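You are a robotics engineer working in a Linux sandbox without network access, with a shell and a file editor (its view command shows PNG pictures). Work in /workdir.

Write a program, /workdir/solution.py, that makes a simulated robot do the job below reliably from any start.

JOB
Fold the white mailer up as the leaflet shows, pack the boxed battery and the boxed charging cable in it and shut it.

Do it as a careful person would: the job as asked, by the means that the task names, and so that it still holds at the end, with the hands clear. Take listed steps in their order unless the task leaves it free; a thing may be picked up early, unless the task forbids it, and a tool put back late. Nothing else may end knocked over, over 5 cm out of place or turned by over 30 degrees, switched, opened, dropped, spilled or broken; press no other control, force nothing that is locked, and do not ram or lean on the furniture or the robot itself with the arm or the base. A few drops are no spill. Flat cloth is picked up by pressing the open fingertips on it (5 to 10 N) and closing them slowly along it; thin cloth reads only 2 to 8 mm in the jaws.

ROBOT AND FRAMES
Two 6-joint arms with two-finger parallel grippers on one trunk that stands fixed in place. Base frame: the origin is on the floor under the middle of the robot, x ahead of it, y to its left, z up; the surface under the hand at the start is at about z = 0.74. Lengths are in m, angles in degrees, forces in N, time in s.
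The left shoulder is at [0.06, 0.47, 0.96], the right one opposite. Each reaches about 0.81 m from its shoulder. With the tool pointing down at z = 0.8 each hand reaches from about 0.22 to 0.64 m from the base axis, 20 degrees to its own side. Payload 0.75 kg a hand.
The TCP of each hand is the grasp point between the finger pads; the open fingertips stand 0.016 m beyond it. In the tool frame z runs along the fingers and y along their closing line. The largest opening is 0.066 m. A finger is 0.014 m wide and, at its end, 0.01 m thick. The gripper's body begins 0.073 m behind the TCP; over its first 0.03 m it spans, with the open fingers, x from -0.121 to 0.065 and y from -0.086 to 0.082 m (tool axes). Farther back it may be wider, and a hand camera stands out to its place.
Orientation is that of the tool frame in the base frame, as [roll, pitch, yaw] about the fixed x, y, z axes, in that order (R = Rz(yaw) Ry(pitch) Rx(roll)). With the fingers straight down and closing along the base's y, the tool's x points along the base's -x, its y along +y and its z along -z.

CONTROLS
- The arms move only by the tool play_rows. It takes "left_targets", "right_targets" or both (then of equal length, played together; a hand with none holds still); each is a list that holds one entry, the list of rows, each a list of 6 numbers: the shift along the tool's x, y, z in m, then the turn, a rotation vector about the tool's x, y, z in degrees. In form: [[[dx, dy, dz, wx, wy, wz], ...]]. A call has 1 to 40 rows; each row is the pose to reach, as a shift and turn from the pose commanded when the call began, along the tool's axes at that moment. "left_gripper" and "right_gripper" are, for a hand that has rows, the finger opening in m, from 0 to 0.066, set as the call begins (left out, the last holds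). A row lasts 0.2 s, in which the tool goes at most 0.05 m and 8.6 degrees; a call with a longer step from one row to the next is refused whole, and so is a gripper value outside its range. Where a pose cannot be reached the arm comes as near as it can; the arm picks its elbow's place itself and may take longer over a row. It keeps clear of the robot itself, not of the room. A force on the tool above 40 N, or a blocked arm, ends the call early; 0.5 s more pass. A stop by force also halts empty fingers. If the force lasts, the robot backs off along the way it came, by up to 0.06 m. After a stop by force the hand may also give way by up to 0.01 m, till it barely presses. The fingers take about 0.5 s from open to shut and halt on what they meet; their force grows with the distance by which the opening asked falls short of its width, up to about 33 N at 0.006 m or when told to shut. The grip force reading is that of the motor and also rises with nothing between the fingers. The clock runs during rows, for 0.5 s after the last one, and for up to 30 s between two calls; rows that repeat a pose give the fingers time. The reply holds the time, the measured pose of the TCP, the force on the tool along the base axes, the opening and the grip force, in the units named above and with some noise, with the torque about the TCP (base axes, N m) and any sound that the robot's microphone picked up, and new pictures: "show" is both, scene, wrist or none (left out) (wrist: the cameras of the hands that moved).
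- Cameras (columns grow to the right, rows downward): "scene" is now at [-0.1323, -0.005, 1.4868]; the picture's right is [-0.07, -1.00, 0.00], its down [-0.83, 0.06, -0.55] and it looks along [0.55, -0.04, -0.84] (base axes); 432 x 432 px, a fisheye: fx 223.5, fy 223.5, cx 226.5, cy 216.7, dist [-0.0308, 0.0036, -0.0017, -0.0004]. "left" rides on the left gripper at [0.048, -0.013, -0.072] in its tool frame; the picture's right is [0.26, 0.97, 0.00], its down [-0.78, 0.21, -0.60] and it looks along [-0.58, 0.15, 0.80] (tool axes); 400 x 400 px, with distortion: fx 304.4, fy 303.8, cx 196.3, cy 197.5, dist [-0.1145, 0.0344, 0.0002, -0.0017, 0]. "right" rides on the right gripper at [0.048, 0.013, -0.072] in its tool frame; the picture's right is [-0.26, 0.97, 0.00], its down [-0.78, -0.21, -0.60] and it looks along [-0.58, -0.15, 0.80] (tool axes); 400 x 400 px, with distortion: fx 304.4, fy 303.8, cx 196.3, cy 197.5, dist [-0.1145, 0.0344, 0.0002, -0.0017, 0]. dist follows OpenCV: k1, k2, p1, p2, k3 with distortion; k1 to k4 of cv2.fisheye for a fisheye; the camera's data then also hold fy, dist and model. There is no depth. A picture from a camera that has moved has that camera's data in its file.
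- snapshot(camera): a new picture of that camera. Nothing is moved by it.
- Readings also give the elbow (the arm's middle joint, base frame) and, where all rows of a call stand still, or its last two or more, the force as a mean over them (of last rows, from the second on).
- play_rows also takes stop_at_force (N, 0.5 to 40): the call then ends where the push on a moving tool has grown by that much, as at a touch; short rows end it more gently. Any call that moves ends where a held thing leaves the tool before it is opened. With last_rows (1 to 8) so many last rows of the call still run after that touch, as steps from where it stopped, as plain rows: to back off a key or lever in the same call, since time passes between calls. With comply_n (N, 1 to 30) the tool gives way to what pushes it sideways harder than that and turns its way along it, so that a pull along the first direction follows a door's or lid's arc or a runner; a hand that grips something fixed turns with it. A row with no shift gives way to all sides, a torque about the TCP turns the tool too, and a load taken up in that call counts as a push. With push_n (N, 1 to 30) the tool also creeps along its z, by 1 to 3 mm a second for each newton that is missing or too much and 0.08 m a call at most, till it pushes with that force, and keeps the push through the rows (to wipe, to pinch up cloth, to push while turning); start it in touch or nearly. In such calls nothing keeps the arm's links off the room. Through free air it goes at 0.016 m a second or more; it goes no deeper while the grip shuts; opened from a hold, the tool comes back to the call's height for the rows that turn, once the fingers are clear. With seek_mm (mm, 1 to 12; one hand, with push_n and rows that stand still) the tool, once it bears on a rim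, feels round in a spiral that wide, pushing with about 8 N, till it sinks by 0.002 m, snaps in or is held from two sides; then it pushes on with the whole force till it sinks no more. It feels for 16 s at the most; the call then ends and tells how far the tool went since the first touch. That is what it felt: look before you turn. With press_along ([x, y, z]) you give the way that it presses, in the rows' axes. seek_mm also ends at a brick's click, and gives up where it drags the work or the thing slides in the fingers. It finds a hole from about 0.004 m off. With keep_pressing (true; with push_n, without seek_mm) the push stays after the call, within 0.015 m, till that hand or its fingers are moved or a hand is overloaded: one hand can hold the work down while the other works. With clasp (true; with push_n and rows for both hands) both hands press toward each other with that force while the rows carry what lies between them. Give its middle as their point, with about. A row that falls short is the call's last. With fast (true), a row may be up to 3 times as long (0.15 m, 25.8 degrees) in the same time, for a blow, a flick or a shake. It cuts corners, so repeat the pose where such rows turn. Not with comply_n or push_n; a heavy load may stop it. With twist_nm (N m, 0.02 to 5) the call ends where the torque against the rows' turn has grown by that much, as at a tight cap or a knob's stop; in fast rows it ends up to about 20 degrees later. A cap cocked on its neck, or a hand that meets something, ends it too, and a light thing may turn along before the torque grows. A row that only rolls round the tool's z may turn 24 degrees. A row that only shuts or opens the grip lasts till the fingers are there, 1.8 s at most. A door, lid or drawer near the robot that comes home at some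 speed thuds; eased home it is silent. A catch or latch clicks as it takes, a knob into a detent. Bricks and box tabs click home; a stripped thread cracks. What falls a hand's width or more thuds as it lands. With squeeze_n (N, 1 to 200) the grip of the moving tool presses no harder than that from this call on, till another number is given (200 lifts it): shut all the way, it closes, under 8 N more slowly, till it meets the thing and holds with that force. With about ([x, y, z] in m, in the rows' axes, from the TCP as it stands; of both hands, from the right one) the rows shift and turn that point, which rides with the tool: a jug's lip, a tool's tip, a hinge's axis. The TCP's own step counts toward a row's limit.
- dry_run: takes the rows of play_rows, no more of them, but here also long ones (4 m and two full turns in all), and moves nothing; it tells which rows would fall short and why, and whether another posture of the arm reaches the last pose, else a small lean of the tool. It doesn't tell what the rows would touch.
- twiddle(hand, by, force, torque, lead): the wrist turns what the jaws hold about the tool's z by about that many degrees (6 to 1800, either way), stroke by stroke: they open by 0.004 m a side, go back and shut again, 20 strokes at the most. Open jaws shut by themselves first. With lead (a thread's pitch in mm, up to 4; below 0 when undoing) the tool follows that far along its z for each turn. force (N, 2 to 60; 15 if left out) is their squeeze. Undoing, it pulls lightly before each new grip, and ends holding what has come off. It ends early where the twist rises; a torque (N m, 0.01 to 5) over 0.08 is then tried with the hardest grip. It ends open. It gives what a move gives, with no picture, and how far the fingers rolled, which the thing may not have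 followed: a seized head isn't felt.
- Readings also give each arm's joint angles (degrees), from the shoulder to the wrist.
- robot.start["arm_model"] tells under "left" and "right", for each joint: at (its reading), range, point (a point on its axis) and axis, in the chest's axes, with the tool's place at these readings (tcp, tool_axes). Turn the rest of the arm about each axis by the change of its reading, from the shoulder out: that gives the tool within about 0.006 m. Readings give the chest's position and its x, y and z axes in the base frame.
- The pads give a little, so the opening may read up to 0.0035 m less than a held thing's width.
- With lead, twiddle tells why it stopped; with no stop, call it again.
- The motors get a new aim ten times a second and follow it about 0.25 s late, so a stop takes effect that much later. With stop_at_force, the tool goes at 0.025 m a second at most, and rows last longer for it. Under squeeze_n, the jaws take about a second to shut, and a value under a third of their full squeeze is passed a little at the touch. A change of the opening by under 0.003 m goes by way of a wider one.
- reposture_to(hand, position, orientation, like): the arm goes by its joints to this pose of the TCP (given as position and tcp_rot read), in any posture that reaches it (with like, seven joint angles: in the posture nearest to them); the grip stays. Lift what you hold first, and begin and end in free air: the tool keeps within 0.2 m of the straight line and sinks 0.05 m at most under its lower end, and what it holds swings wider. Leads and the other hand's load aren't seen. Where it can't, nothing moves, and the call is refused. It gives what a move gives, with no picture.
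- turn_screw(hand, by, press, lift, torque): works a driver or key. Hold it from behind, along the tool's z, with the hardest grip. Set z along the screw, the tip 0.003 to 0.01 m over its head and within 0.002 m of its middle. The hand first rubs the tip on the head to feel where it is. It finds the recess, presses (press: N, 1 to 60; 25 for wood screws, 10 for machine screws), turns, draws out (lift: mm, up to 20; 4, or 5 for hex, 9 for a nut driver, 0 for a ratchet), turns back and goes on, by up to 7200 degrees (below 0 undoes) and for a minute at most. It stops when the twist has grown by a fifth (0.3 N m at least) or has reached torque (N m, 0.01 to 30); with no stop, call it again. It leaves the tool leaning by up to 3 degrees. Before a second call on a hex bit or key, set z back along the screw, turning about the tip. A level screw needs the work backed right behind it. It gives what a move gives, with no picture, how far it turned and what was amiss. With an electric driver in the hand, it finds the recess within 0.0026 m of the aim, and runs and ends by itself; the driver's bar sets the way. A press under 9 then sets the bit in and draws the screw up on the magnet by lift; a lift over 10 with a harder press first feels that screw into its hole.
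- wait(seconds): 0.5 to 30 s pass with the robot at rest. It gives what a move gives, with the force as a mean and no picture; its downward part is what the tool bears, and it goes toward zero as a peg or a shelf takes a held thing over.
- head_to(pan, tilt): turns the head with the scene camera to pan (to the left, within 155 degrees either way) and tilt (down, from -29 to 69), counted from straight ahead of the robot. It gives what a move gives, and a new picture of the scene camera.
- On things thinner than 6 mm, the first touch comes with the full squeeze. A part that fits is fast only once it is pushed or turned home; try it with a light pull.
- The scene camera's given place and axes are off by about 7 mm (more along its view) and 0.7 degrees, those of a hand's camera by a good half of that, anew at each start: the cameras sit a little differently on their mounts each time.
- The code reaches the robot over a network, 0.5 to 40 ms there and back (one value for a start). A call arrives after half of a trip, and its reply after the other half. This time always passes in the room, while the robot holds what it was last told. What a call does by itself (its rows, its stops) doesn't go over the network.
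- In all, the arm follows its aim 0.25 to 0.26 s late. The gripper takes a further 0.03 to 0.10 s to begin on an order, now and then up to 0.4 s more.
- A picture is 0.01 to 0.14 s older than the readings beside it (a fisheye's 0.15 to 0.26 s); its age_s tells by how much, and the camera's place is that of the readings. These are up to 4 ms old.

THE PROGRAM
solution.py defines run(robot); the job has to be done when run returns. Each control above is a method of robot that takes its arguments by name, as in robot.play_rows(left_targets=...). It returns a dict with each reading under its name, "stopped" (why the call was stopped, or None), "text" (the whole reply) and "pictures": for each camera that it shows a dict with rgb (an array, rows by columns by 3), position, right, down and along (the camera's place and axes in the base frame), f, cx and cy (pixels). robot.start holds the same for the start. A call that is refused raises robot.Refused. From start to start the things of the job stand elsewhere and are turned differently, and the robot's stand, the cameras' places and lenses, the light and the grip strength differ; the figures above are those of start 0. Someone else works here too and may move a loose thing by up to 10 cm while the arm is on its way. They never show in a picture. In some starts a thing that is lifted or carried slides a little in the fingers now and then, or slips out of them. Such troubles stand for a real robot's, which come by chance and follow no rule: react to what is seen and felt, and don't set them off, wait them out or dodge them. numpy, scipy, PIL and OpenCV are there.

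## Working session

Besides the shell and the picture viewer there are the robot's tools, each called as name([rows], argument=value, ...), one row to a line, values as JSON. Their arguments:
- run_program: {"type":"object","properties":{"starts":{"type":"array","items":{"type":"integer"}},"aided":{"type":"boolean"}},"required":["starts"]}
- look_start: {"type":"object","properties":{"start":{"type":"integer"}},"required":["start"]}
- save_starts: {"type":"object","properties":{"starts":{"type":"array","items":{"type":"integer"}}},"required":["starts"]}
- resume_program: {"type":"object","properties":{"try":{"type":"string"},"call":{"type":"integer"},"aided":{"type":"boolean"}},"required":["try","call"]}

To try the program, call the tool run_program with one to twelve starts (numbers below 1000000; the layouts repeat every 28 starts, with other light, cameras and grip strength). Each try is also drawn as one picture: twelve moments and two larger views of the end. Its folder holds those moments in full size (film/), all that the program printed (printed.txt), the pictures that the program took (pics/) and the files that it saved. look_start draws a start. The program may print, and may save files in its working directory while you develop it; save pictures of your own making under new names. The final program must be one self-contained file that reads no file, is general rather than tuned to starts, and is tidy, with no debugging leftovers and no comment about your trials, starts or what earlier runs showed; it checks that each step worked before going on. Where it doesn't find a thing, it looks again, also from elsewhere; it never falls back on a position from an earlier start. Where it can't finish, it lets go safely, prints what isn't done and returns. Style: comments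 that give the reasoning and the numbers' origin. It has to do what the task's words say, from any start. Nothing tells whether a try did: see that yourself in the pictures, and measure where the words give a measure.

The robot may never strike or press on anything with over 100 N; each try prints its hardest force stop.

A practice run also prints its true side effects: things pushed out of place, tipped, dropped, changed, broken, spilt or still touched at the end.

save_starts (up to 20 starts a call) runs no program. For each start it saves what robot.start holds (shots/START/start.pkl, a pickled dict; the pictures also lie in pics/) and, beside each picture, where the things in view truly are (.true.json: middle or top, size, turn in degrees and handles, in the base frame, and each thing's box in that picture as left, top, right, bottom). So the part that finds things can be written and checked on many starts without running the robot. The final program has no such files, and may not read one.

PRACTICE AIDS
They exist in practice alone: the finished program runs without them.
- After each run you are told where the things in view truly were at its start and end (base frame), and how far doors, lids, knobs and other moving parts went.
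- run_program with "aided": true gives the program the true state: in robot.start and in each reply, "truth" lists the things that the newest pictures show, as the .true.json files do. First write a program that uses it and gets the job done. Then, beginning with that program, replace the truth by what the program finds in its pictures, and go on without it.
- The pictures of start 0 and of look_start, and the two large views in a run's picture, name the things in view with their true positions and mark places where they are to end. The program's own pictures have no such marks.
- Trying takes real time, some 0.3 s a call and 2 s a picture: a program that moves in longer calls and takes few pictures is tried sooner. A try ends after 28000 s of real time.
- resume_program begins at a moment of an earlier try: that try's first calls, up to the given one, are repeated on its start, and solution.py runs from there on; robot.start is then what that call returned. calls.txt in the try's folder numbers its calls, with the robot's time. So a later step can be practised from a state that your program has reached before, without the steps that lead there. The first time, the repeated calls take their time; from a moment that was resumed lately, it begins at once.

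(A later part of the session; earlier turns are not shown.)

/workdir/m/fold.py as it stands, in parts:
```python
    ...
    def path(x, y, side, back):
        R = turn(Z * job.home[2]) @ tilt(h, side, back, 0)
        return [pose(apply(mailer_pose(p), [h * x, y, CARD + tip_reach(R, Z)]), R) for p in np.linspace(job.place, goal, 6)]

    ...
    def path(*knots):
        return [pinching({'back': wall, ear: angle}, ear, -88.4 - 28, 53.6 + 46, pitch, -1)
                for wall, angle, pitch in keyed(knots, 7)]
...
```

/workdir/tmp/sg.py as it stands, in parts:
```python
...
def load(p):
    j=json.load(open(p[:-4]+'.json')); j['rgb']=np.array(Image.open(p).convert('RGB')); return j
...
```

View /workdir/tmp/a.png

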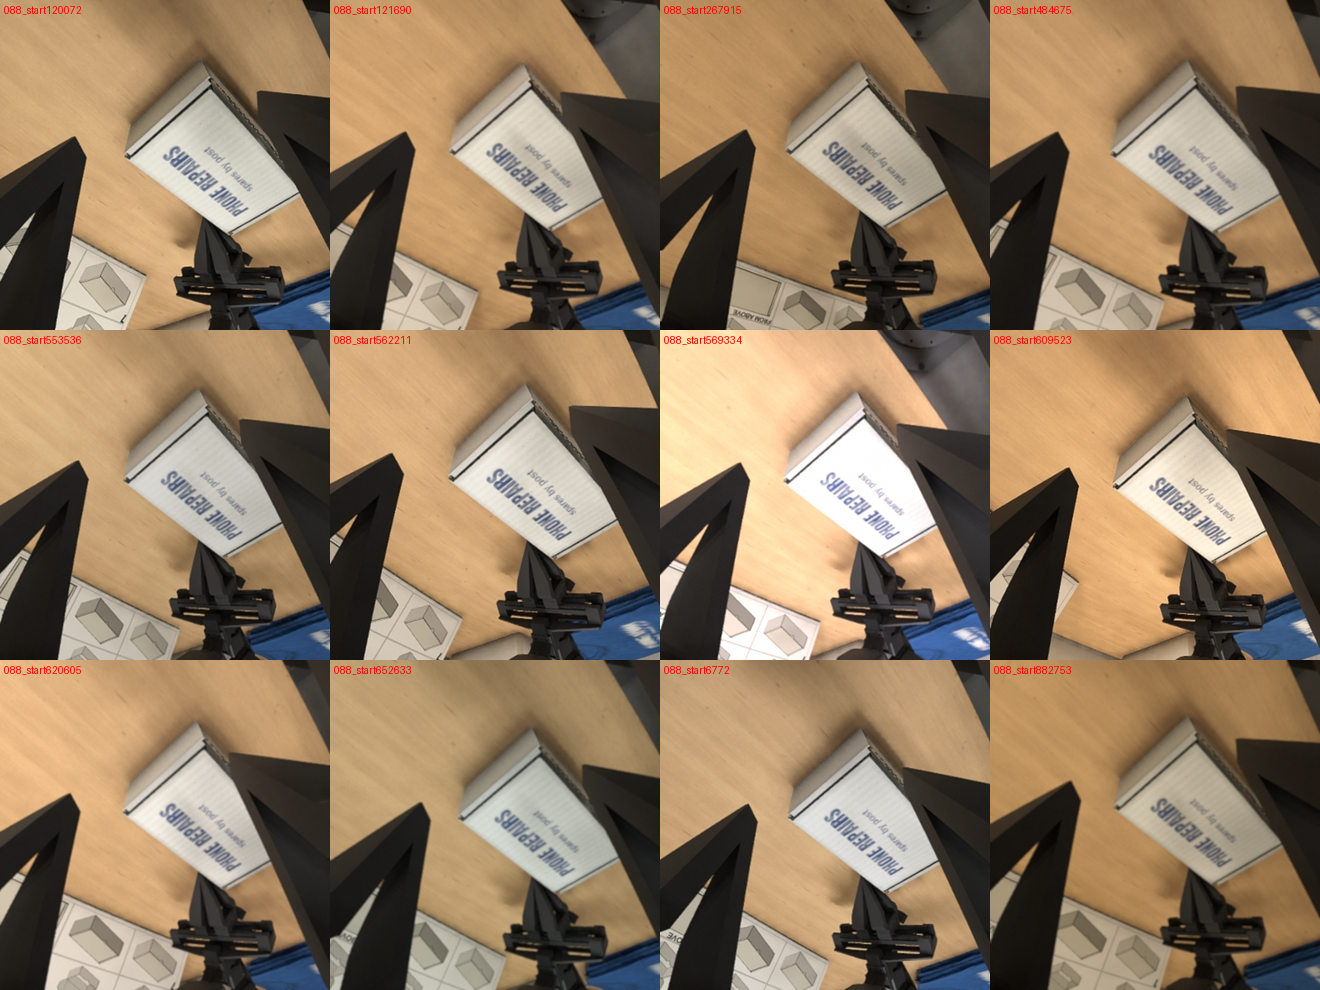

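```bash
cd /workdir; for d in runs/088*; do echo "$(basename $d | cut -c10-): $(ls $d/pics | grep png | grep -v ^000 | sed -E 's/^[0-9]+_(.).*/\1/' | tr -d '\n')"; done; python3 - <<'E'
import glob,cv2,numpy as np,os
rows=[]
for r,side in (('562211','left'),('882753','right')):
    fs=sorted(glob.glob(f'/workdir/runs/088_start{r}/pics/*_{side}.png'))[7:]
    ims=[]
    for f in fs:
        im=cv2.resize(cv2.imread(f),(200,200),interpolation=cv2.INTER_AREA); cv2.putText(im,r+' '+os.path.basename(f)[:5],(2,12),0,0.42,(0,0,255)); ims.append(im)
    ims+= [np.zeros((200,200,3),np.uint8)]*(-len(ims)%8)
    rows+=[np.hstack(ims[i:i+8]) for i in range(0,len(ims),8)]
cv2.imwrite('/workdir/tmp/a.png',np.vstack(rows))
E
```

```text
120072: ssllllllrrrrrrssssssllssssssssssslllllllllllrrrrrsrrrrlrsllllllrrrrrr
121690: ssllllllrrrrrrssssssllssssssssssslllllllllllrrrrrsrrrrlrsllllllrrrrrr
267915: ssllllllrrrrrrsssssrrsssssssssssslllllllllllrrrrrlsrrrrlsllllllrrrrrr
484675: ssllllllrrrrrrsssssssssssssslllllllllllrrrrrsrrrrlsllllllrrrrrr
553536: ssllllllrrrrrrsssssssssslllllllllllrrrrrsrrrrlsllllllllrrrrrr
562211: ssllllllrrrrrrssssssllsllssssssslllllllllllrrrrrsrrrrlrsllllllrrrrrr
569334: ssllllllrrrrrrrsssssssssssssslllllllllllrrrrrsrrrrlsllsllllllrrrrrr
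609523: ssllllllrrrrrrssssssllssssssssssslllllllllllrrrrrsrrrrlrsllllllrrrrrr
620605: ssllllllrrrrrrsssssssssslllllllllllrrrrrsrrrrlsllllllrrrrrr
652633: ssllllllrrrrrrsssssssssssssslllllllllllrrrrrsrrrrlsllllllllrrrrrr
6772: ssllllllrrrrrrsssssrrsssssssssssslllllllllllrrrrrlsrrrrlsllllllrrrrrr
882753: ssllllllrrrrrrrsssssrrsssssssssssssssslllllllllllrrrrrlsrrrrlsllllllrrrrrr
```

View /workdir/tmp/a.png

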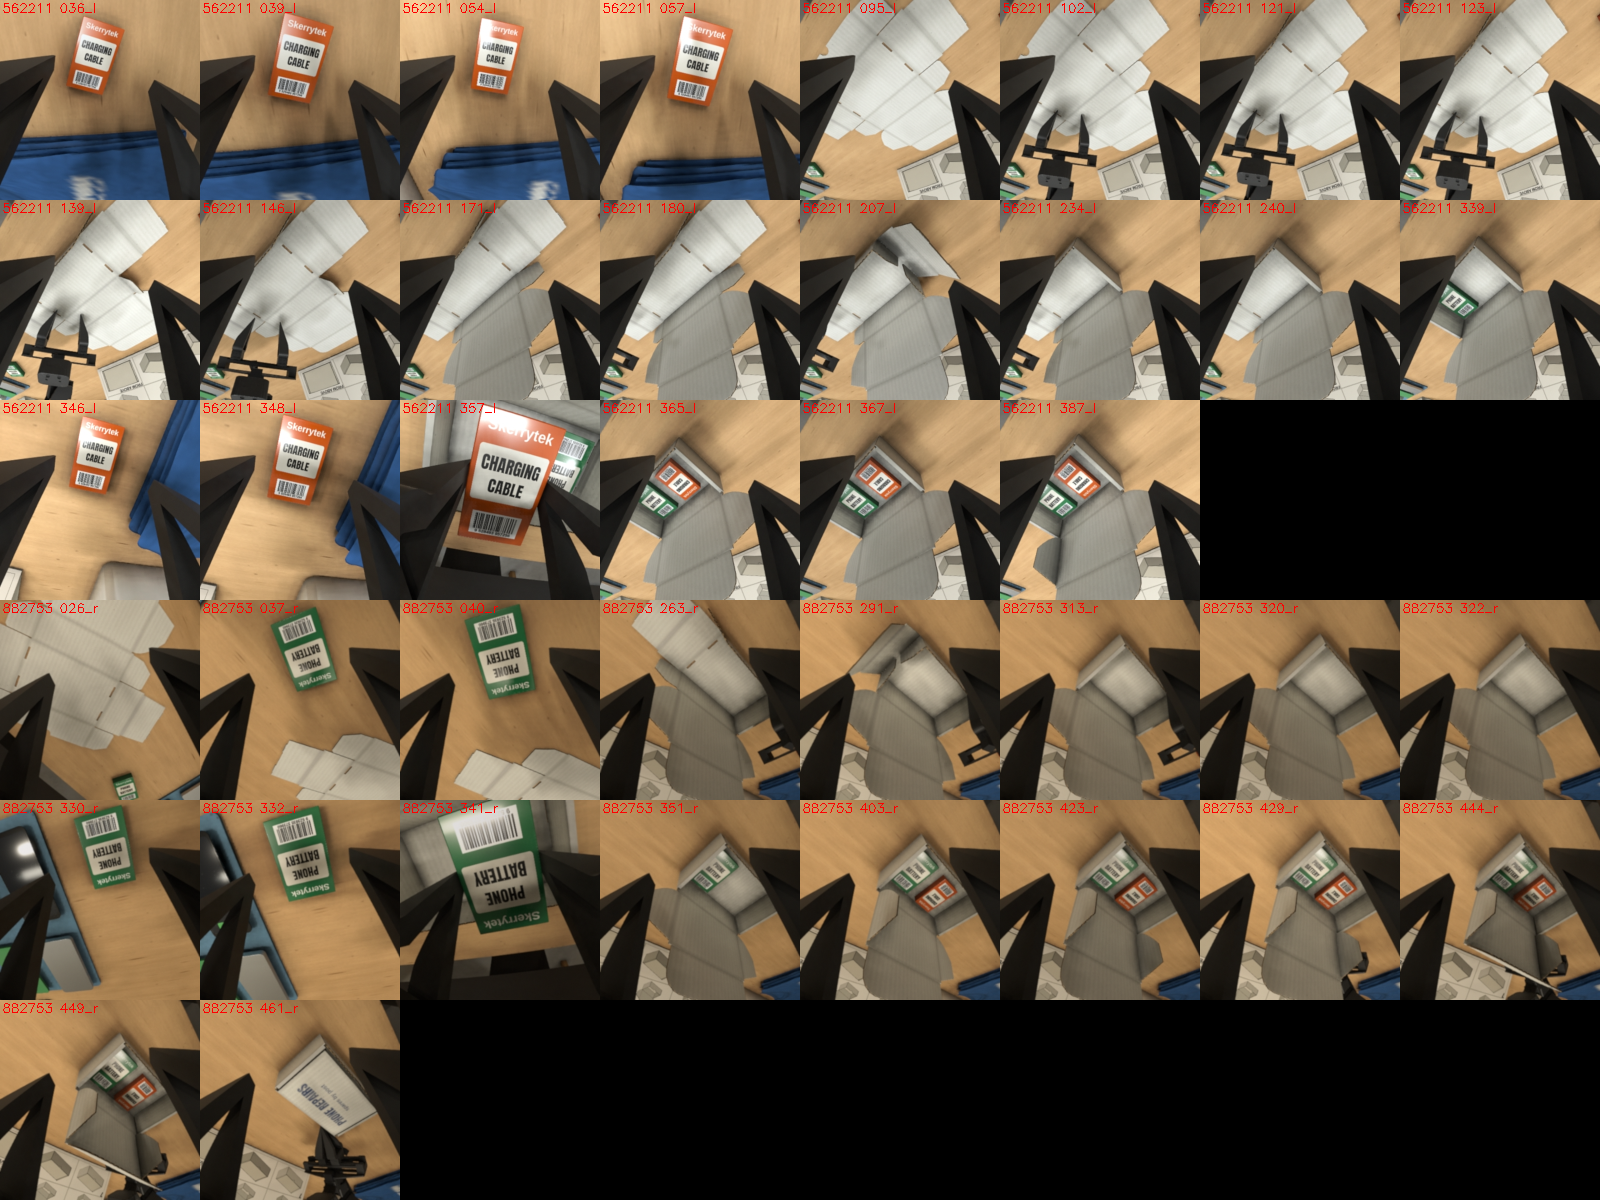

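```bash
cd /workdir; d=runs/088_start562211; sed -n 24,52p $d/calls.txt | tr '\n' ';'; echo; ls runs/088_start569334/pics | grep png | tail -22 | tr '\n' ' '; echo; sed -n 275,320p runs/088_start569334/calls.txt | tr '\n' ';'; python3 - <<'E'
import glob,cv2,numpy as np,os,json
ims=[]
A=sorted(glob.glob('/workdir/runs/088_start562211/pics/*.png')); A=[f for f in A if 33<=int(os.path.basename(f)[:3])<=58][-6:]
B=sorted(glob.glob('/workdir/runs/088_start569334/pics/*.png'))[-16:-10]
for f in A+B:
    im=cv2.imread(f)
    if 'scene' in f: im=im[120:280,90:250]
    im=cv2.resize(im,(260,260)); cv2.putText(im,f.split('start')[1][:6]+' '+os.path.basename(f)[:5],(2,12),0,0.45,(0,0,255)); ims.append(im)
    print(f[-30:],np.round(json.load(open(f[:-3]+'json'))['position'],3))
cv2.imwrite('/workdir/tmp/a.png',np.vstack([np.hstack(ims[:6]),np.hstack(ims[6:])]))
E
```

```text
24 78.3 s snapshot;25 79.0 s snapshot;26 79.1 s snapshot;27 83.2 s play_rows;28 83.2 s snapshot;29 84.8 s play_rows;30 84.8 s snapshot;31 86.4 s play_rows;32 88.5 s play_rows;33 89.5 s play_rows;34 90.4 s play_rows;35 93.7 s play_rows;36 95.7 s play_rows;37 97.0 s play_rows;38 98.5 s play_rows;39 101.8 s play_rows;40 101.8 s snapshot;41 105.6 s play_rows;42 105.7 s snapshot;43 107.3 s play_rows;44 107.3 s snapshot;45 108.9 s play_rows;46 111.0 s play_rows;47 111.9 s play_rows;48 112.9 s play_rows;49 115.0 s play_rows;50 116.5 s play_rows;51 119.8 s play_rows;52 121.3 s play_rows;
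295_scene.png 297_right.png 299_right.png 308_right.png 318_right.png 322_left.png 324_scene.png 326_left.png 329_left.png 340_scene.png 342_left.png 344_left.png 353_left.png 361_left.png 363_left.png 383_left.png 387_right.png 407_right.png 413_right.png 428_right.png 433_right.png 446_right.png 
275 718.7 s play_rows;276 721.7 s play_rows;277 723.2 s play_rows;278 723.2 s snapshot;279 726.7 s play_rows;280 726.7 s snapshot;281 732.9 s play_rows;282 732.9 s snapshot;283 742.1 s play_rows;284 744.8 s play_rows;285 744.8 s snapshot;286 746.3 s play_rows;287 748.5 s play_rows;288 749.4 s play_rows;289 750.3 s play_rows;290 753.6 s play_rows;291 756.0 s play_rows;292 757.3 s play_rows;293 758.8 s play_rows;294 765.5 s play_rows;295 765.5 s snapshot;296 768.6 s play_rows;297 768.6 s snapshot;298 770.2 s play_rows;299 770.2 s snapshot;300 771.8 s play_rows;301 773.9 s play_rows;302 774.8 s play_rows;303 775.8 s play_rows;304 777.9 s play_rows;305 779.4 s play_rows;306 787.4 s play_rows;307 790.5 s play_rows;308 790.5 s snapshot;309 793.9 s play_rows;310 796.0 s play_rows;311 797.5 s play_rows;312 799.5 s play_rows;313 805.0 s play_rows;314 806.1 s play_rows;315 806.1 s snapshot;316 807.7 s play_rows;317 807.7 s snapshot;318 809.0 s play_rows;319 812.6 s play_rows;320 814.7 s play_rows;start562211/pics/034_scene.png [-0.131  0.     1.488]
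_start562211/pics/036_left.png [0.355 0.204 0.93 ]
_start562211/pics/039_left.png [0.357 0.204 0.902]
start562211/pics/052_scene.png [-0.131  0.     1.488]
_start562211/pics/054_left.png [0.449 0.178 0.929]
_start562211/pics/057_left.png [0.452 0.178 0.901]
start569334/pics/324_scene.png [-0.131  0.     1.488]
_start569334/pics/326_left.png [0.564 0.286 0.932]
_start569334/pics/329_left.png [0.565 0.295 0.903]
start569334/pics/340_scene.png [-0.131  0.     1.488]
_start569334/pics/342_left.png [0.427 0.34  0.931]
_start569334/pics/344_left.png [0.431 0.334 0.902]
```

View /workdir/tmp/a.png

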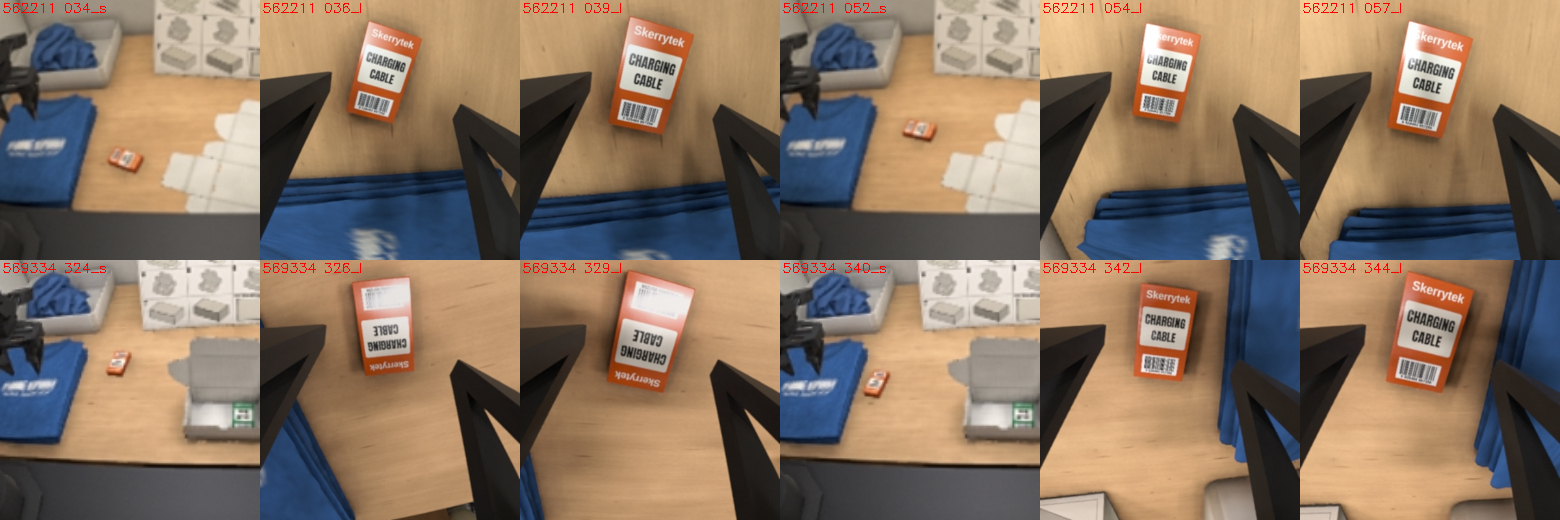

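run_program(starts=[700323,403262,868213,143466,497782,254541,933344,76116,565657,311111,761103,183220])

```text
start 700323: the program ran to its end; ended at 987 s after 399 calls; force stops 0; side effects: none; picture: runs/089_start700323/film.png
truly, at the start (base frame, m): white mailer middle [0.346, -0.071, 0.741], turned -78.0 degrees; boxed battery middle [0.334, -0.367, 0.748], turned 120.0 degrees; white mailer inside top [0.349, -0.07, 0.742], turned -78.0 degrees; boxed charging cable middle [0.355, 0.241, 0.749], turned 125.0 degrees; white mailer left wall top middle [0.315, 0.077, 0.741], turned to 0.0 degrees (shut 90.0, open 0.0); white mailer left inner wall middle [0.308, 0.107, 0.741], turned to 0.0 degrees (shut 90.0, open 0.0); white mailer left outer wall middle [0.321, 0.047, 0.741], turned to -0.0 degrees (shut 90.0, open 0.0); white mailer left back ear middle [0.402, 0.055, 0.741], turned to 0.0 degrees (shut 90.0, open 0.0); white mailer left front ear middle [0.244, 0.022, 0.741], turned to -0.0 degrees (shut 90.0, open 0.0); white mailer left lid wing middle [0.486, 0.065, 0.741], turned to 0.0 degrees (shut 90.0, open 0.0); white mailer right inner wall middle [0.383, -0.249, 0.741], turned to 0.0 degrees (shut 90.0, open 0.0); pressure plate middle [0.515, -0.533, 0.757], turned -90.0 degrees; white mailer back wall middle [0.426, -0.054, 0.741], turned to -0.0 degrees (shut 90.0, open 0.0); replacement screen middle [0.355, -0.533, 0.754], turned -90.0 degrees; white mailer front wall middle [0.265, -0.088, 0.741], turned to 0.0 degrees (shut 90.0, open 0.0); white mailer lid middle [0.506, -0.037, 0.741], turned to -0.0 degrees (shut 90.0, open 0.0)
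truly, at the end (base frame, m): white mailer middle [0.345, -0.01, 0.741], turned -86.0 degrees; boxed battery middle [0.35, -0.055, 0.75], turned -87.0 degrees; white mailer inside top [0.349, -0.01, 0.742], turned -86.0 degrees; boxed charging cable middle [0.343, 0.02, 0.751], turned -85.0 degrees; replacement screen middle [0.355, -0.533, 0.754], turned -90.0 degrees; folded blue t-shirt middle [0.455, 0.546, 0.769], turned -89.0 degrees; folded blue t-shirt middle [0.461, 0.538, 0.749], turned -91.0 degrees; purple phone middle [0.355, -0.625, 0.757], turned -90.0 degrees; pressure plate middle [0.515, -0.533, 0.757], turned -90.0 degrees; phone board middle [0.435, -0.625, 0.746], turned -90.0 degrees; white mailer right wall top middle [0.351, -0.099, 0.799], turned to 88.3 degrees (shut 90.0, open 0.0); white mailer left wall top middle [0.338, 0.079, 0.799], turned to 89.4 degrees (shut 90.0, open 0.0); white mailer right inner wall middle [0.351, -0.096, 0.771], turned to 91.0 degrees (shut 90.0, open 0.0); white mailer right lid wing middle [0.355, -0.091, 0.777], turned to 93.4 degrees (shut 90.0, open 0.0); white mailer left outer wall middle [0.338, 0.081, 0.77], turned to 89.5 degrees (shut 90.0, open 0.0); white mailer right back ear middle [0.383, -0.096, 0.77], turned to 89.4 degrees (shut 90.0, open 0.0)
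truly, parts that move: white mailer left wall top turns from 90 (shut) to 0 (open) degrees: 0 at the start, -0.1 to 103 on the way, 89.4 at the end; white mailer left inner wall turns from 90 (shut) to 0 (open) degrees: 0 at the start, 0 to 108.7 on the way, 89.9 at the end; white mailer left outer wall turns from 90 (shut) to 0 (open) degrees: -0 at the start, -0 to 90.5 on the way, 89.5 at the end; white mailer left back ear turns from 90 (shut) to 0 (open) degrees: 0 at the start, -71.3 to 148 on the way, 89.4 at the end; white mailer left front ear turns from 90 (shut) to 0 (open) degrees: -0 at the start, -27.6 to 148.2 on the way, 89.5 at the end; white mailer left lid wing turns from 90 (shut) to 0 (open) degrees: 0 at the start, 0 to 160.4 on the way, 93.9 at the end; white mailer right inner wall turns from 90 (shut) to 0 (open) degrees: 0 at the start, 0 to 108.2 on the way, 91 at the end; white mailer back wall turns from 90 (shut) to 0 (open) degrees: -0 at the start, -0.1 to 101.1 on the way, 86 at the end
The mailer is folded, packed and shut.

start 403262: the program ran to its end; ended at 990 s after 401 calls; force stops 0; side effects: none; picture: runs/089_start403262/film.png
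truly, at the start (base frame, m): white mailer middle [0.333, -0.018, 0.741], turned -74.0 degrees; boxed battery middle [0.557, -0.362, 0.748], turned 66.0 degrees; white mailer inside top [0.337, -0.017, 0.742], turned -74.0 degrees; boxed charging cable middle [0.316, 0.289, 0.749], turned 64.0 degrees; white mailer left wall top middle [0.292, 0.128, 0.741], turned to 0.0 degrees (shut 90.0, open 0.0); white mailer left outer wall middle [0.301, 0.098, 0.741], turned to -0.0 degrees (shut 90.0, open 0.0); white mailer left inner wall middle [0.284, 0.157, 0.741], turned to 0.0 degrees (shut 90.0, open 0.0); white mailer left back ear middle [0.381, 0.112, 0.741], turned to 0.0 degrees (shut 90.0, open 0.0); white mailer right outer wall middle [0.366, -0.133, 0.741], turned to -0.0 degrees (shut 90.0, open 0.0); white mailer right front ear middle [0.286, -0.147, 0.741], turned to -0.0 degrees (shut 90.0, open 0.0); white mailer right wall top middle [0.374, -0.163, 0.741], turned to 0.0 degrees (shut 90.0, open 0.0); white mailer left front ear middle [0.225, 0.068, 0.741], turned to -0.0 degrees (shut 90.0, open 0.0); white mailer right inner wall middle [0.383, -0.193, 0.741], turned to 0.0 degrees (shut 90.0, open 0.0); white mailer left lid wing middle [0.464, 0.127, 0.741], turned to 0.0 degrees (shut 90.0, open 0.0); white mailer right back ear middle [0.442, -0.103, 0.741], turned to 0.0 degrees (shut 90.0, open 0.0); white mailer front wall middle [0.254, -0.04, 0.741], turned to 0.0 degrees (shut 90.0, open 0.0)
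truly, at the end (base frame, m): white mailer middle [0.347, -0.007, 0.741], turned -87.0 degrees; boxed battery middle [0.351, -0.055, 0.75], turned 94.0 degrees; white mailer inside top [0.351, -0.007, 0.742], turned -87.0 degrees; boxed charging cable middle [0.348, 0.023, 0.751], turned -86.0 degrees; replacement screen middle [0.355, -0.533, 0.754], turned -90.0 degrees; folded blue t-shirt middle [0.455, 0.546, 0.769], turned -89.0 degrees; folded blue t-shirt middle [0.461, 0.538, 0.749], turned -91.0 degrees; purple phone middle [0.355, -0.625, 0.757], turned -90.0 degrees; pressure plate middle [0.515, -0.533, 0.757], turned -90.0 degrees; phone board middle [0.435, -0.625, 0.746], turned -90.0 degrees; white mailer right wall top middle [0.352, -0.096, 0.799], turned to 89.0 degrees (shut 90.0, open 0.0); white mailer left wall top middle [0.342, 0.081, 0.799], turned to 89.7 degrees (shut 90.0, open 0.0); white mailer right inner wall middle [0.352, -0.093, 0.771], turned to 90.3 degrees (shut 90.0, open 0.0); white mailer right lid wing middle [0.355, -0.088, 0.778], turned to 93.9 degrees (shut 90.0, open 0.0); white mailer right back ear middle [0.384, -0.094, 0.77], turned to 89.4 degrees (shut 90.0, open 0.0); white mailer left outer wall middle [0.341, 0.083, 0.77], turned to 89.5 degrees (shut 90.0, open 0.0)
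truly, parts that move: white mailer left wall top turns from 90 (shut) to 0 (open) degrees: 0 at the start, -0.2 to 102.6 on the way, 89.7 at the end; white mailer left outer wall turns from 90 (shut) to 0 (open) degrees: -0 at the start, -0 to 90.5 on the way, 89.5 at the end; white mailer left inner wall turns from 90 (shut) to 0 (open) degrees: 0 at the start, 0 to 108.4 on the way, 89.6 at the end; white mailer left back ear turns from 90 (shut) to 0 (open) degrees: 0 at the start, -73.9 to 146 on the way, 89.4 at the end; white mailer right outer wall turns from 90 (shut) to 0 (open) degrees: -0 at the start, -3.7 to 90.5 on the way, 89.5 at the end; white mailer right front ear turns from 90 (shut) to 0 (open) degrees: -0 at the start, -24.4 to 149.1 on the way, 89.5 at the end; white mailer right wall top turns from 90 (shut) to 0 (open) degrees: 0 at the start, -1 to 102.7 on the way, 89 at the end; white mailer left front ear turns from 90 (shut) to 0 (open) degrees: -0 at the start, -24.4 to 150.1 on the way, 89.5 at the end
The mailer is folded, packed and shut.

start 868213: the program ran to its end; ended at 965 s after 382 calls; force stops 0; side effects: none; picture: runs/089_start868213/film.png
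truly, at the start (base frame, m): white mailer middle [0.358, -0.087, 0.741], turned -90.0 degrees; boxed battery middle [0.325, -0.464, 0.748], turned 175.0 degrees; white mailer inside top [0.362, -0.087, 0.742], turned -90.0 degrees; boxed charging cable middle [0.469, 0.268, 0.749], turned -71.0 degrees; white mailer left outer wall middle [0.357, 0.033, 0.741], turned to -0.0 degrees (shut 90.0, open 0.0); white mailer left wall top middle [0.356, 0.064, 0.741], turned to 0.0 degrees (shut 90.0, open 0.0); white mailer left inner wall middle [0.356, 0.095, 0.741], turned to 0.0 degrees (shut 90.0, open 0.0); white mailer left front ear middle [0.276, 0.024, 0.741], turned to -0.0 degrees (shut 90.0, open 0.0); white mailer left back ear middle [0.438, 0.025, 0.741], turned to 0.0 degrees (shut 90.0, open 0.0); white mailer right inner wall middle [0.359, -0.269, 0.741], turned to 0.0 degrees (shut 90.0, open 0.0); white mailer right wall top middle [0.359, -0.239, 0.741], turned to 0.0 degrees (shut 90.0, open 0.0); white mailer right back ear middle [0.439, -0.198, 0.741], turned to 0.0 degrees (shut 90.0, open 0.0); white mailer front wall middle [0.276, -0.088, 0.741], turned to 0.0 degrees (shut 90.0, open 0.0); white mailer right outer wall middle [0.359, -0.207, 0.741], turned to -0.0 degrees (shut 90.0, open 0.0); white mailer back wall middle [0.44, -0.087, 0.741], turned to -0.0 degrees (shut 90.0, open 0.0); white mailer left lid wing middle [0.522, 0.018, 0.741], turned to 0.0 degrees (shut 90.0, open 0.0)
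truly, at the end (base frame, m): white mailer middle [0.346, -0.006, 0.741], turned -87.0 degrees; boxed battery middle [0.353, -0.053, 0.75], turned -87.0 degrees; white mailer inside top [0.35, -0.006, 0.742], turned -87.0 degrees; boxed charging cable middle [0.346, 0.021, 0.751], turned 93.0 degrees; folded blue t-shirt middle [0.455, 0.496, 0.769], turned -89.0 degrees; folded blue t-shirt middle [0.461, 0.488, 0.749], turned -91.0 degrees; replacement screen middle [0.355, -0.583, 0.754], turned -90.0 degrees; pressure plate middle [0.515, -0.583, 0.757], turned -90.0 degrees; purple phone middle [0.355, -0.675, 0.757], turned -90.0 degrees; white mailer right wall top middle [0.35, -0.095, 0.799], turned to 88.1 degrees (shut 90.0, open 0.0); white mailer left wall top middle [0.342, 0.083, 0.799], turned to 88.4 degrees (shut 90.0, open 0.0); white mailer right inner wall middle [0.35, -0.092, 0.771], turned to 91.1 degrees (shut 90.0, open 0.0); white mailer right lid wing middle [0.354, -0.087, 0.777], turned to 92.5 degrees (shut 90.0, open 0.0); phone board middle [0.435, -0.675, 0.746], turned -90.0 degrees; white mailer right back ear middle [0.382, -0.093, 0.77], turned to 89.4 degrees (shut 90.0, open 0.0); white mailer left outer wall middle [0.342, 0.085, 0.77], turned to 89.5 degrees (shut 90.0, open 0.0)
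truly, parts that move: white mailer left outer wall turns from 90 (shut) to 0 (open) degrees: -0 at the start, -0.4 to 90.5 on the way, 89.5 at the end; white mailer left wall top turns from 90 (shut) to 0 (open) degrees: 0 at the start, -0.1 to 102.1 on the way, 88.4 at the end; white mailer left inner wall turns from 90 (shut) to 0 (open) degrees: 0 at the start, 0 to 104.2 on the way, 90.9 at the end; white mailer left front ear turns from 90 (shut) to 0 (open) degrees: -0 at the start, -21.7 to 150.2 on the way, 89.5 at the end; white mailer left back ear turns from 90 (shut) to 0 (open) degrees: 0 at the start, -72.4 to 145.2 on the way, 89.4 at the end; white mailer right inner wall turns from 90 (shut) to 0 (open) degrees: 0 at the start, 0 to 103.8 on the way, 91.1 at the end; white mailer right wall top turns from 90 (shut) to 0 (open) degrees: 0 at the start, -0.4 to 102.7 on the way, 88.1 at the end; white mailer right back ear turns from 90 (shut) to 0 (open) degrees: 0 at the start, -17.2 to 148.1 on the way, 89.4 at the end
The mailer is folded, packed and shut.

start 143466: the program ran to its end; ended at 989 s after 406 calls; force stops 0; side effects: none; picture: runs/089_start143466/film.png
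truly, at the start (base frame, m): white mailer middle [0.297, -0.061, 0.741], turned -84.0 degrees; boxed battery middle [0.261, -0.338, 0.748], turned 106.0 degrees; white mailer inside top [0.301, -0.061, 0.742], turned -84.0 degrees; boxed charging cable middle [0.392, 0.222, 0.749], turned 42.0 degrees; white mailer left back ear middle [0.366, 0.059, 0.741], turned to 0.0 degrees (shut 90.0, open 0.0); white mailer left outer wall middle [0.284, 0.058, 0.741], turned to -0.0 degrees (shut 90.0, open 0.0); white mailer left wall top middle [0.281, 0.089, 0.741], turned to 0.0 degrees (shut 90.0, open 0.0); white mailer left inner wall middle [0.278, 0.12, 0.741], turned to 0.0 degrees (shut 90.0, open 0.0); white mailer left lid wing middle [0.45, 0.06, 0.741], turned to 0.0 degrees (shut 90.0, open 0.0); white mailer back wall middle [0.379, -0.052, 0.741], turned to -0.0 degrees (shut 90.0, open 0.0); white mailer right inner wall middle [0.317, -0.242, 0.741], turned to 0.0 degrees (shut 90.0, open 0.0); white mailer right wall top middle [0.313, -0.212, 0.741], turned to 0.0 degrees (shut 90.0, open 0.0); white mailer right outer wall middle [0.31, -0.18, 0.741], turned to -0.0 degrees (shut 90.0, open 0.0); white mailer right back ear middle [0.39, -0.164, 0.741], turned to 0.0 degrees (shut 90.0, open 0.0); white mailer lid middle [0.46, -0.044, 0.741], turned to -0.0 degrees (shut 90.0, open 0.0); white mailer right front ear middle [0.229, -0.181, 0.741], turned to -0.0 degrees (shut 90.0, open 0.0)
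truly, at the end (base frame, m): white mailer middle [0.335, -0.011, 0.741], turned -83.0 degrees; boxed battery middle [0.34, -0.056, 0.75], turned -84.0 degrees; white mailer inside top [0.339, -0.011, 0.742], turned -83.0 degrees; boxed charging cable middle [0.331, 0.019, 0.751], turned -83.0 degrees; replacement screen middle [0.305, -0.533, 0.754], turned -90.0 degrees; folded blue t-shirt middle [0.405, 0.546, 0.769], turned -89.0 degrees; folded blue t-shirt middle [0.411, 0.538, 0.749], turned -91.0 degrees; pressure plate middle [0.465, -0.533, 0.757], turned -90.0 degrees; purple phone middle [0.305, -0.625, 0.757], turned -90.0 degrees; phone board middle [0.385, -0.625, 0.746], turned -90.0 degrees; white mailer right wall top middle [0.345, -0.099, 0.799], turned to 88.5 degrees (shut 90.0, open 0.0); foam pad middle [0.465, -0.625, 0.755], turned -90.0 degrees; white mailer right inner wall middle [0.345, -0.097, 0.771], turned to 90.8 degrees (shut 90.0, open 0.0); white mailer right lid wing middle [0.348, -0.091, 0.777], turned to 93.4 degrees (shut 90.0, open 0.0); white mailer left wall top middle [0.325, 0.077, 0.799], turned to 89.3 degrees (shut 90.0, open 0.0); white mailer right back ear middle [0.377, -0.096, 0.77], turned to 89.4 degrees (shut 90.0, open 0.0)
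truly, parts that move: white mailer left back ear turns from 90 (shut) to 0 (open) degrees: 0 at the start, -72.7 to 145.2 on the way, 89.4 at the end; white mailer left outer wall turns from 90 (shut) to 0 (open) degrees: -0 at the start, -0.1 to 90.5 on the way, 89.5 at the end; white mailer left wall top turns from 90 (shut) to 0 (open) degrees: 0 at the start, -0.4 to 101.7 on the way, 89.3 at the end; white mailer left inner wall turns from 90 (shut) to 0 (open) degrees: 0 at the start, 0 to 107.7 on the way, 89.9 at the end; white mailer left lid wing turns from 90 (shut) to 0 (open) degrees: 0 at the start, 0 to 152.8 on the way, 89 at the end; white mailer back wall turns from 90 (shut) to 0 (open) degrees: -0 at the start, -0.1 to 100 on the way, 86 at the end; white mailer right inner wall turns from 90 (shut) to 0 (open) degrees: 0 at the start, 0 to 107.8 on the way, 90.8 at the end; white mailer right wall top turns from 90 (shut) to 0 (open) degrees: 0 at the start, -0.8 to 102.6 on the way, 88.5 at the end
The mailer is folded, packed and shut.

start 497782: the program ran to its end; ended at 985 s after 392 calls; force stops 0; side effects: none; picture: runs/089_start497782/film.png
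truly, at the start (base frame, m): white mailer middle [0.328, -0.045, 0.741], turned -116.0 degrees; boxed battery middle [0.373, -0.345, 0.748], turned -150.0 degrees; white mailer inside top [0.332, -0.047, 0.742], turned -116.0 degrees; boxed charging cable middle [0.256, 0.306, 0.749], turned -43.0 degrees; white mailer left inner wall middle [0.407, 0.119, 0.741], turned to 0.0 degrees (shut 90.0, open 0.0); white mailer left wall top middle [0.394, 0.091, 0.741], turned to 0.0 degrees (shut 90.0, open 0.0); white mailer left outer wall middle [0.38, 0.063, 0.741], turned to -0.0 degrees (shut 90.0, open 0.0); white mailer left front ear middle [0.304, 0.091, 0.741], turned to -0.0 degrees (shut 90.0, open 0.0); white mailer left back ear middle [0.45, 0.021, 0.741], turned to 0.0 degrees (shut 90.0, open 0.0); white mailer left lid wing middle [0.522, -0.023, 0.741], turned to 0.0 degrees (shut 90.0, open 0.0); white mailer front wall middle [0.254, -0.009, 0.741], turned to 0.0 degrees (shut 90.0, open 0.0); white mailer right back ear middle [0.352, -0.181, 0.741], turned to 0.0 degrees (shut 90.0, open 0.0); white mailer back wall middle [0.403, -0.081, 0.741], turned to -0.0 degrees (shut 90.0, open 0.0); white mailer right lid wing middle [0.432, -0.211, 0.741], turned to 0.0 degrees (shut 90.0, open 0.0); white mailer right outer wall middle [0.276, -0.153, 0.741], turned to -0.0 degrees (shut 90.0, open 0.0); white mailer right inner wall middle [0.249, -0.209, 0.741], turned to 0.0 degrees (shut 90.0, open 0.0)
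truly, at the end (base frame, m): white mailer middle [0.343, -0.001, 0.741], turned -91.0 degrees; boxed battery middle [0.345, -0.048, 0.75], turned 91.0 degrees; white mailer inside top [0.347, -0.001, 0.742], turned -91.0 degrees; boxed charging cable middle [0.346, 0.026, 0.751], turned 89.0 degrees; replacement screen middle [0.305, -0.483, 0.754], turned -90.0 degrees; purple phone middle [0.305, -0.575, 0.757], turned -90.0 degrees; pressure plate middle [0.465, -0.483, 0.757], turned -90.0 degrees; folded blue t-shirt middle [0.405, 0.596, 0.769], turned -89.0 degrees; phone board middle [0.385, -0.575, 0.746], turned -90.0 degrees; folded blue t-shirt middle [0.411, 0.588, 0.749], turned -91.0 degrees; foam pad middle [0.465, -0.575, 0.755], turned -90.0 degrees; bed pad middle [0.305, -0.667, 0.755], turned -90.0 degrees; white mailer right wall top middle [0.342, -0.09, 0.799], turned to 88.7 degrees (shut 90.0, open 0.0); white mailer left wall top middle [0.345, 0.088, 0.799], turned to 88.5 degrees (shut 90.0, open 0.0); end stop middle [0.43, -0.669, 0.76], turned -90.0 degrees; white mailer left outer wall middle [0.345, 0.09, 0.77], turned to 89.5 degrees (shut 90.0, open 0.0)
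truly, parts that move: white mailer left inner wall turns from 90 (shut) to 0 (open) degrees: 0 at the start, 0 to 108.1 on the way, 90.8 at the end; white mailer left wall top turns from 90 (shut) to 0 (open) degrees: 0 at the start, -0.3 to 101.5 on the way, 88.5 at the end; white mailer left outer wall turns from 90 (shut) to 0 (open) degrees: -0 at the start, -0 to 90.6 on the way, 89.5 at the end; white mailer left front ear turns from 90 (shut) to 0 (open) degrees: -0 at the start, -27.1 to 151.2 on the way, 89.5 at the end; white mailer left back ear turns from 90 (shut) to 0 (open) degrees: 0 at the start, -71.3 to 144.6 on the way, 89.4 at the end; white mailer left lid wing turns from 90 (shut) to 0 (open) degrees: 0 at the start, 0 to 163.7 on the way, 95.9 at the end; white mailer front wall turns from 90 (shut) to 0 (open) degrees: 0 at the start, 0 to 149 on the way, 90 at the end; white mailer right back ear turns from 90 (shut) to 0 (open) degrees: 0 at the start, -19.7 to 150.3 on the way, 89.4 at the end
The mailer is folded, packed and shut.

start 254541: the program ran to its end; ended at 1015 s after 398 calls; force stops 0; side effects: none; picture: runs/089_start254541/film.png
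truly, at the start (base frame, m): white mailer middle [0.369, 0.047, 0.741], turned -68.0 degrees; boxed battery middle [0.498, -0.297, 0.748], turned 41.0 degrees; white mailer inside top [0.372, 0.049, 0.742], turned -68.0 degrees; boxed charging cable middle [0.392, 0.35, 0.749], turned 166.0 degrees; white mailer right front ear middle [0.336, -0.087, 0.741], turned to -0.0 degrees (shut 90.0, open 0.0); white mailer right outer wall middle [0.414, -0.064, 0.741], turned to -0.0 degrees (shut 90.0, open 0.0); white mailer right wall top middle [0.426, -0.093, 0.741], turned to 0.0 degrees (shut 90.0, open 0.0); white mailer right inner wall middle [0.437, -0.121, 0.741], turned to 0.0 degrees (shut 90.0, open 0.0); white mailer front wall middle [0.293, 0.016, 0.741], turned to 0.0 degrees (shut 90.0, open 0.0); white mailer left outer wall middle [0.324, 0.159, 0.741], turned to -0.0 degrees (shut 90.0, open 0.0); white mailer left wall top middle [0.312, 0.188, 0.741], turned to 0.0 degrees (shut 90.0, open 0.0); white mailer left inner wall middle [0.3, 0.216, 0.741], turned to 0.0 degrees (shut 90.0, open 0.0); white mailer left front ear middle [0.252, 0.121, 0.741], turned to -0.0 degrees (shut 90.0, open 0.0); white mailer left back ear middle [0.402, 0.181, 0.741], turned to 0.0 degrees (shut 90.0, open 0.0); white mailer right back ear middle [0.486, -0.026, 0.741], turned to 0.0 degrees (shut 90.0, open 0.0); white mailer back wall middle [0.445, 0.078, 0.741], turned to -0.0 degrees (shut 90.0, open 0.0)
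truly, at the end (base frame, m): white mailer middle [0.331, 0.0, 0.741], turned -87.0 degrees; boxed battery middle [0.334, -0.047, 0.75], turned -86.0 degrees; white mailer inside top [0.335, 0.001, 0.742], turned -87.0 degrees; boxed charging cable middle [0.331, 0.029, 0.751], turned -86.0 degrees; replacement screen middle [0.305, -0.483, 0.754], turned -90.0 degrees; purple phone middle [0.305, -0.575, 0.757], turned -90.0 degrees; pressure plate middle [0.465, -0.483, 0.757], turned -90.0 degrees; folded blue t-shirt middle [0.405, 0.596, 0.769], turned -89.0 degrees; phone board middle [0.385, -0.575, 0.746], turned -90.0 degrees; folded blue t-shirt middle [0.411, 0.588, 0.749], turned -91.0 degrees; foam pad middle [0.465, -0.575, 0.755], turned -90.0 degrees; bed pad middle [0.305, -0.667, 0.755], turned -90.0 degrees; white mailer right wall top middle [0.337, -0.088, 0.799], turned to 89.5 degrees (shut 90.0, open 0.0); white mailer left wall top middle [0.326, 0.089, 0.799], turned to 90.6 degrees (shut 90.0, open 0.0); end stop middle [0.43, -0.669, 0.76], turned -90.0 degrees; white mailer right inner wall middle [0.337, -0.085, 0.771], turned to 89.7 degrees (shut 90.0, open 0.0)
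truly, parts that move: white mailer right front ear turns from 90 (shut) to 0 (open) degrees: -0 at the start, -18.7 to 151.2 on the way, 89.5 at the end; white mailer right outer wall turns from 90 (shut) to 0 (open) degrees: -0 at the start, -3.8 to 90.5 on the way, 89.5 at the end; white mailer right wall top turns from 90 (shut) to 0 (open) degrees: 0 at the start, -0.6 to 102.9 on the way, 89.5 at the end; white mailer right inner wall turns from 90 (shut) to 0 (open) degrees: 0 at the start, 0 to 109.3 on the way, 89.7 at the end; white mailer front wall turns from 90 (shut) to 0 (open) degrees: 0 at the start, 0 to 146.1 on the way, 89.7 at the end; white mailer left outer wall turns from 90 (shut) to 0 (open) degrees: -0 at the start, -0 to 90.5 on the way, 89.5 at the end; white mailer left wall top turns from 90 (shut) to 0 (open) degrees: 0 at the start, -0.1 to 103.1 on the way, 90.6 at the end; white mailer left inner wall turns from 90 (shut) to 0 (open) degrees: 0 at the start, 0 to 104 on the way, 88.7 at the end
The mailer is folded, packed and shut.

start 933344: the program ran to its end; ended at 990 s after 404 calls; force stops 1, the hardest at 42 N; side effects: none; picture: runs/089_start933344/film.png
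truly, at the start (base frame, m): white mailer middle [0.279, 0.107, 0.741], turned -86.0 degrees; boxed battery middle [0.389, -0.186, 0.748], turned -171.0 degrees; white mailer inside top [0.283, 0.107, 0.742], turned -86.0 degrees; boxed charging cable middle [0.365, 0.415, 0.749], turned -111.0 degrees; white mailer left back ear middle [0.353, 0.224, 0.741], turned to 0.0 degrees (shut 90.0, open 0.0); white mailer left wall top middle [0.27, 0.258, 0.741], turned to 0.0 degrees (shut 90.0, open 0.0); white mailer left inner wall middle [0.268, 0.289, 0.741], turned to 0.0 degrees (shut 90.0, open 0.0); white mailer left lid wing middle [0.437, 0.221, 0.741], turned to 0.0 degrees (shut 90.0, open 0.0); white mailer left outer wall middle [0.271, 0.227, 0.741], turned to -0.0 degrees (shut 90.0, open 0.0); white mailer right outer wall middle [0.286, -0.013, 0.741], turned to -0.0 degrees (shut 90.0, open 0.0); white mailer right wall top middle [0.288, -0.044, 0.741], turned to 0.0 degrees (shut 90.0, open 0.0); white mailer right inner wall middle [0.29, -0.075, 0.741], turned to 0.0 degrees (shut 90.0, open 0.0); white mailer right back ear middle [0.367, 0.001, 0.741], turned to 0.0 degrees (shut 90.0, open 0.0); white mailer right front ear middle [0.205, -0.009, 0.741], turned to -0.0 degrees (shut 90.0, open 0.0); white mailer back wall middle [0.361, 0.112, 0.741], turned to -0.0 degrees (shut 90.0, open 0.0); white mailer lid middle [0.443, 0.117, 0.741], turned to -0.0 degrees (shut 90.0, open 0.0)
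truly, at the end (base frame, m): white mailer middle [0.336, 0.008, 0.741], turned -88.0 degrees; boxed battery middle [0.339, -0.038, 0.75], turned 92.0 degrees; white mailer inside top [0.34, 0.008, 0.742], turned -88.0 degrees; boxed charging cable middle [0.337, 0.037, 0.751], turned 93.0 degrees; replacement screen middle [0.305, -0.383, 0.754], turned -90.0 degrees; purple phone middle [0.305, -0.475, 0.757], turned -90.0 degrees; phone board middle [0.385, -0.475, 0.746], turned -90.0 degrees; bed pad middle [0.305, -0.567, 0.755], turned -90.0 degrees; pressure plate middle [0.465, -0.383, 0.757], turned -90.0 degrees; foam pad middle [0.465, -0.475, 0.755], turned -90.0 degrees; end stop middle [0.43, -0.569, 0.76], turned -90.0 degrees; end stop middle [0.498, -0.569, 0.76], turned -90.0 degrees; white mailer left wall top middle [0.333, 0.097, 0.799], turned to 88.4 degrees (shut 90.0, open 0.0); white mailer left outer wall middle [0.333, 0.099, 0.77], turned to 89.5 degrees (shut 90.0, open 0.0); white mailer left lid wing middle [0.336, 0.089, 0.777], turned to 95.2 degrees (shut 90.0, open 0.0); white mailer right wall top middle [0.339, -0.081, 0.799], turned to 89.8 degrees (shut 90.0, open 0.0)
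truly, parts that move: white mailer left back ear turns from 90 (shut) to 0 (open) degrees: 0 at the start, -72.2 to 146 on the way, 89.4 at the end; white mailer left wall top turns from 90 (shut) to 0 (open) degrees: 0 at the start, -0.1 to 103.1 on the way, 88.4 at the end; white mailer left inner wall turns from 90 (shut) to 0 (open) degrees: 0 at the start, 0 to 107.7 on the way, 90.9 at the end; white mailer left lid wing turns from 90 (shut) to 0 (open) degrees: 0 at the start, 0 to 162.7 on the way, 95.2 at the end; white mailer left outer wall turns from 90 (shut) to 0 (open) degrees: -0 at the start, -0 to 90.5 on the way, 89.5 at the end; white mailer right outer wall turns from 90 (shut) to 0 (open) degrees: -0 at the start, -3.8 to 90.5 on the way, 89.5 at the end; white mailer right wall top turns from 90 (shut) to 0 (open) degrees: 0 at the start, -1.1 to 103.2 on the way, 89.8 at the end; white mailer right inner wall turns from 90 (shut) to 0 (open) degrees: 0 at the start, 0 to 108 on the way, 89.5 at the end
Trying to raise the back wall: stopped in row 4 (right hand): the force on the tool passed its limit at 42 N (the readings are from after the stop); the commanded pose is now the measured one.
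The mailer is folded, packed and shut.

start 76116: the program ran to its end; ended at 977 s after 380 calls; force stops 0; side effects: none; picture: runs/089_start76116/film.png
truly, at the start (base frame, m): white mailer middle [0.297, 0.068, 0.741], turned -91.0 degrees; boxed battery middle [0.538, -0.212, 0.748], turned 123.0 degrees; white mailer inside top [0.301, 0.068, 0.742], turned -91.0 degrees; boxed charging cable middle [0.521, 0.329, 0.749], turned 27.0 degrees; white mailer left inner wall middle [0.302, 0.25, 0.741], turned to 0.0 degrees (shut 90.0, open 0.0); white mailer left wall top middle [0.301, 0.219, 0.741], turned to 0.0 degrees (shut 90.0, open 0.0); white mailer left back ear middle [0.381, 0.178, 0.741], turned to 0.0 degrees (shut 90.0, open 0.0); white mailer left outer wall middle [0.3, 0.188, 0.741], turned to -0.0 degrees (shut 90.0, open 0.0); white mailer left lid wing middle [0.465, 0.168, 0.741], turned to 0.0 degrees (shut 90.0, open 0.0); white mailer right back ear middle [0.375, -0.046, 0.741], turned to 0.0 degrees (shut 90.0, open 0.0); white mailer right wall top middle [0.293, -0.083, 0.741], turned to 0.0 degrees (shut 90.0, open 0.0); white mailer right inner wall middle [0.292, -0.114, 0.741], turned to 0.0 degrees (shut 90.0, open 0.0); white mailer right outer wall middle [0.294, -0.052, 0.741], turned to -0.0 degrees (shut 90.0, open 0.0); white mailer left front ear middle [0.219, 0.182, 0.741], turned to -0.0 degrees (shut 90.0, open 0.0); white mailer right lid wing middle [0.46, -0.04, 0.741], turned to 0.0 degrees (shut 90.0, open 0.0); white mailer back wall middle [0.38, 0.066, 0.741], turned to -0.0 degrees (shut 90.0, open 0.0)
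truly, at the end (base frame, m): white mailer middle [0.34, 0.002, 0.741], turned -90.0 degrees; boxed battery middle [0.34, -0.044, 0.75], turned 87.0 degrees; white mailer inside top [0.344, 0.002, 0.742], turned -90.0 degrees; boxed charging cable middle [0.341, 0.03, 0.751], turned -90.0 degrees; replacement screen middle [0.305, -0.433, 0.754], turned -90.0 degrees; purple phone middle [0.305, -0.525, 0.757], turned -90.0 degrees; phone board middle [0.385, -0.525, 0.746], turned -90.0 degrees; pressure plate middle [0.465, -0.433, 0.757], turned -90.0 degrees; foam pad middle [0.465, -0.525, 0.755], turned -90.0 degrees; bed pad middle [0.305, -0.617, 0.755], turned -90.0 degrees; folded blue t-shirt middle [0.405, 0.646, 0.769], turned -89.0 degrees; end stop middle [0.43, -0.619, 0.76], turned -90.0 degrees; folded blue t-shirt middle [0.411, 0.638, 0.749], turned -91.0 degrees; white mailer left wall top middle [0.34, 0.091, 0.799], turned to 89.8 degrees (shut 90.0, open 0.0); white mailer right wall top middle [0.341, -0.087, 0.799], turned to 89.5 degrees (shut 90.0, open 0.0); end stop middle [0.498, -0.619, 0.76], turned -90.0 degrees
truly, parts that move: white mailer left inner wall turns from 90 (shut) to 0 (open) degrees: 0 at the start, 0 to 109 on the way, 89.5 at the end; white mailer left wall top turns from 90 (shut) to 0 (open) degrees: 0 at the start, -0.1 to 102.9 on the way, 89.8 at the end; white mailer left back ear turns from 90 (shut) to 0 (open) degrees: 0 at the start, -72 to 146.7 on the way, 89.4 at the end; white mailer left outer wall turns from 90 (shut) to 0 (open) degrees: -0 at the start, -0.1 to 90.5 on the way, 89.5 at the end; white mailer left lid wing turns from 90 (shut) to 0 (open) degrees: 0 at the start, 0 to 162 on the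 way, 94.8 at the end; white mailer right back ear turns from 90 (shut) to 0 (open) degrees: 0 at the start, -18.9 to 149.1 on the way, 89.4 at the end; white mailer right wall top turns from 90 (shut) to 0 (open) degrees: 0 at the start, -1 to 102.7 on the way, 89.5 at the end; white mailer right inner wall turns from 90 (shut) to 0 (open) degrees: 0 at the start, 0 to 108.1 on the way, 89.8 at the end
The mailer is folded, packed and shut.

start 565657: the program ran to its end; ended at 995 s after 401 calls; force stops 0; side effects: none; picture: runs/089_start565657/film.png
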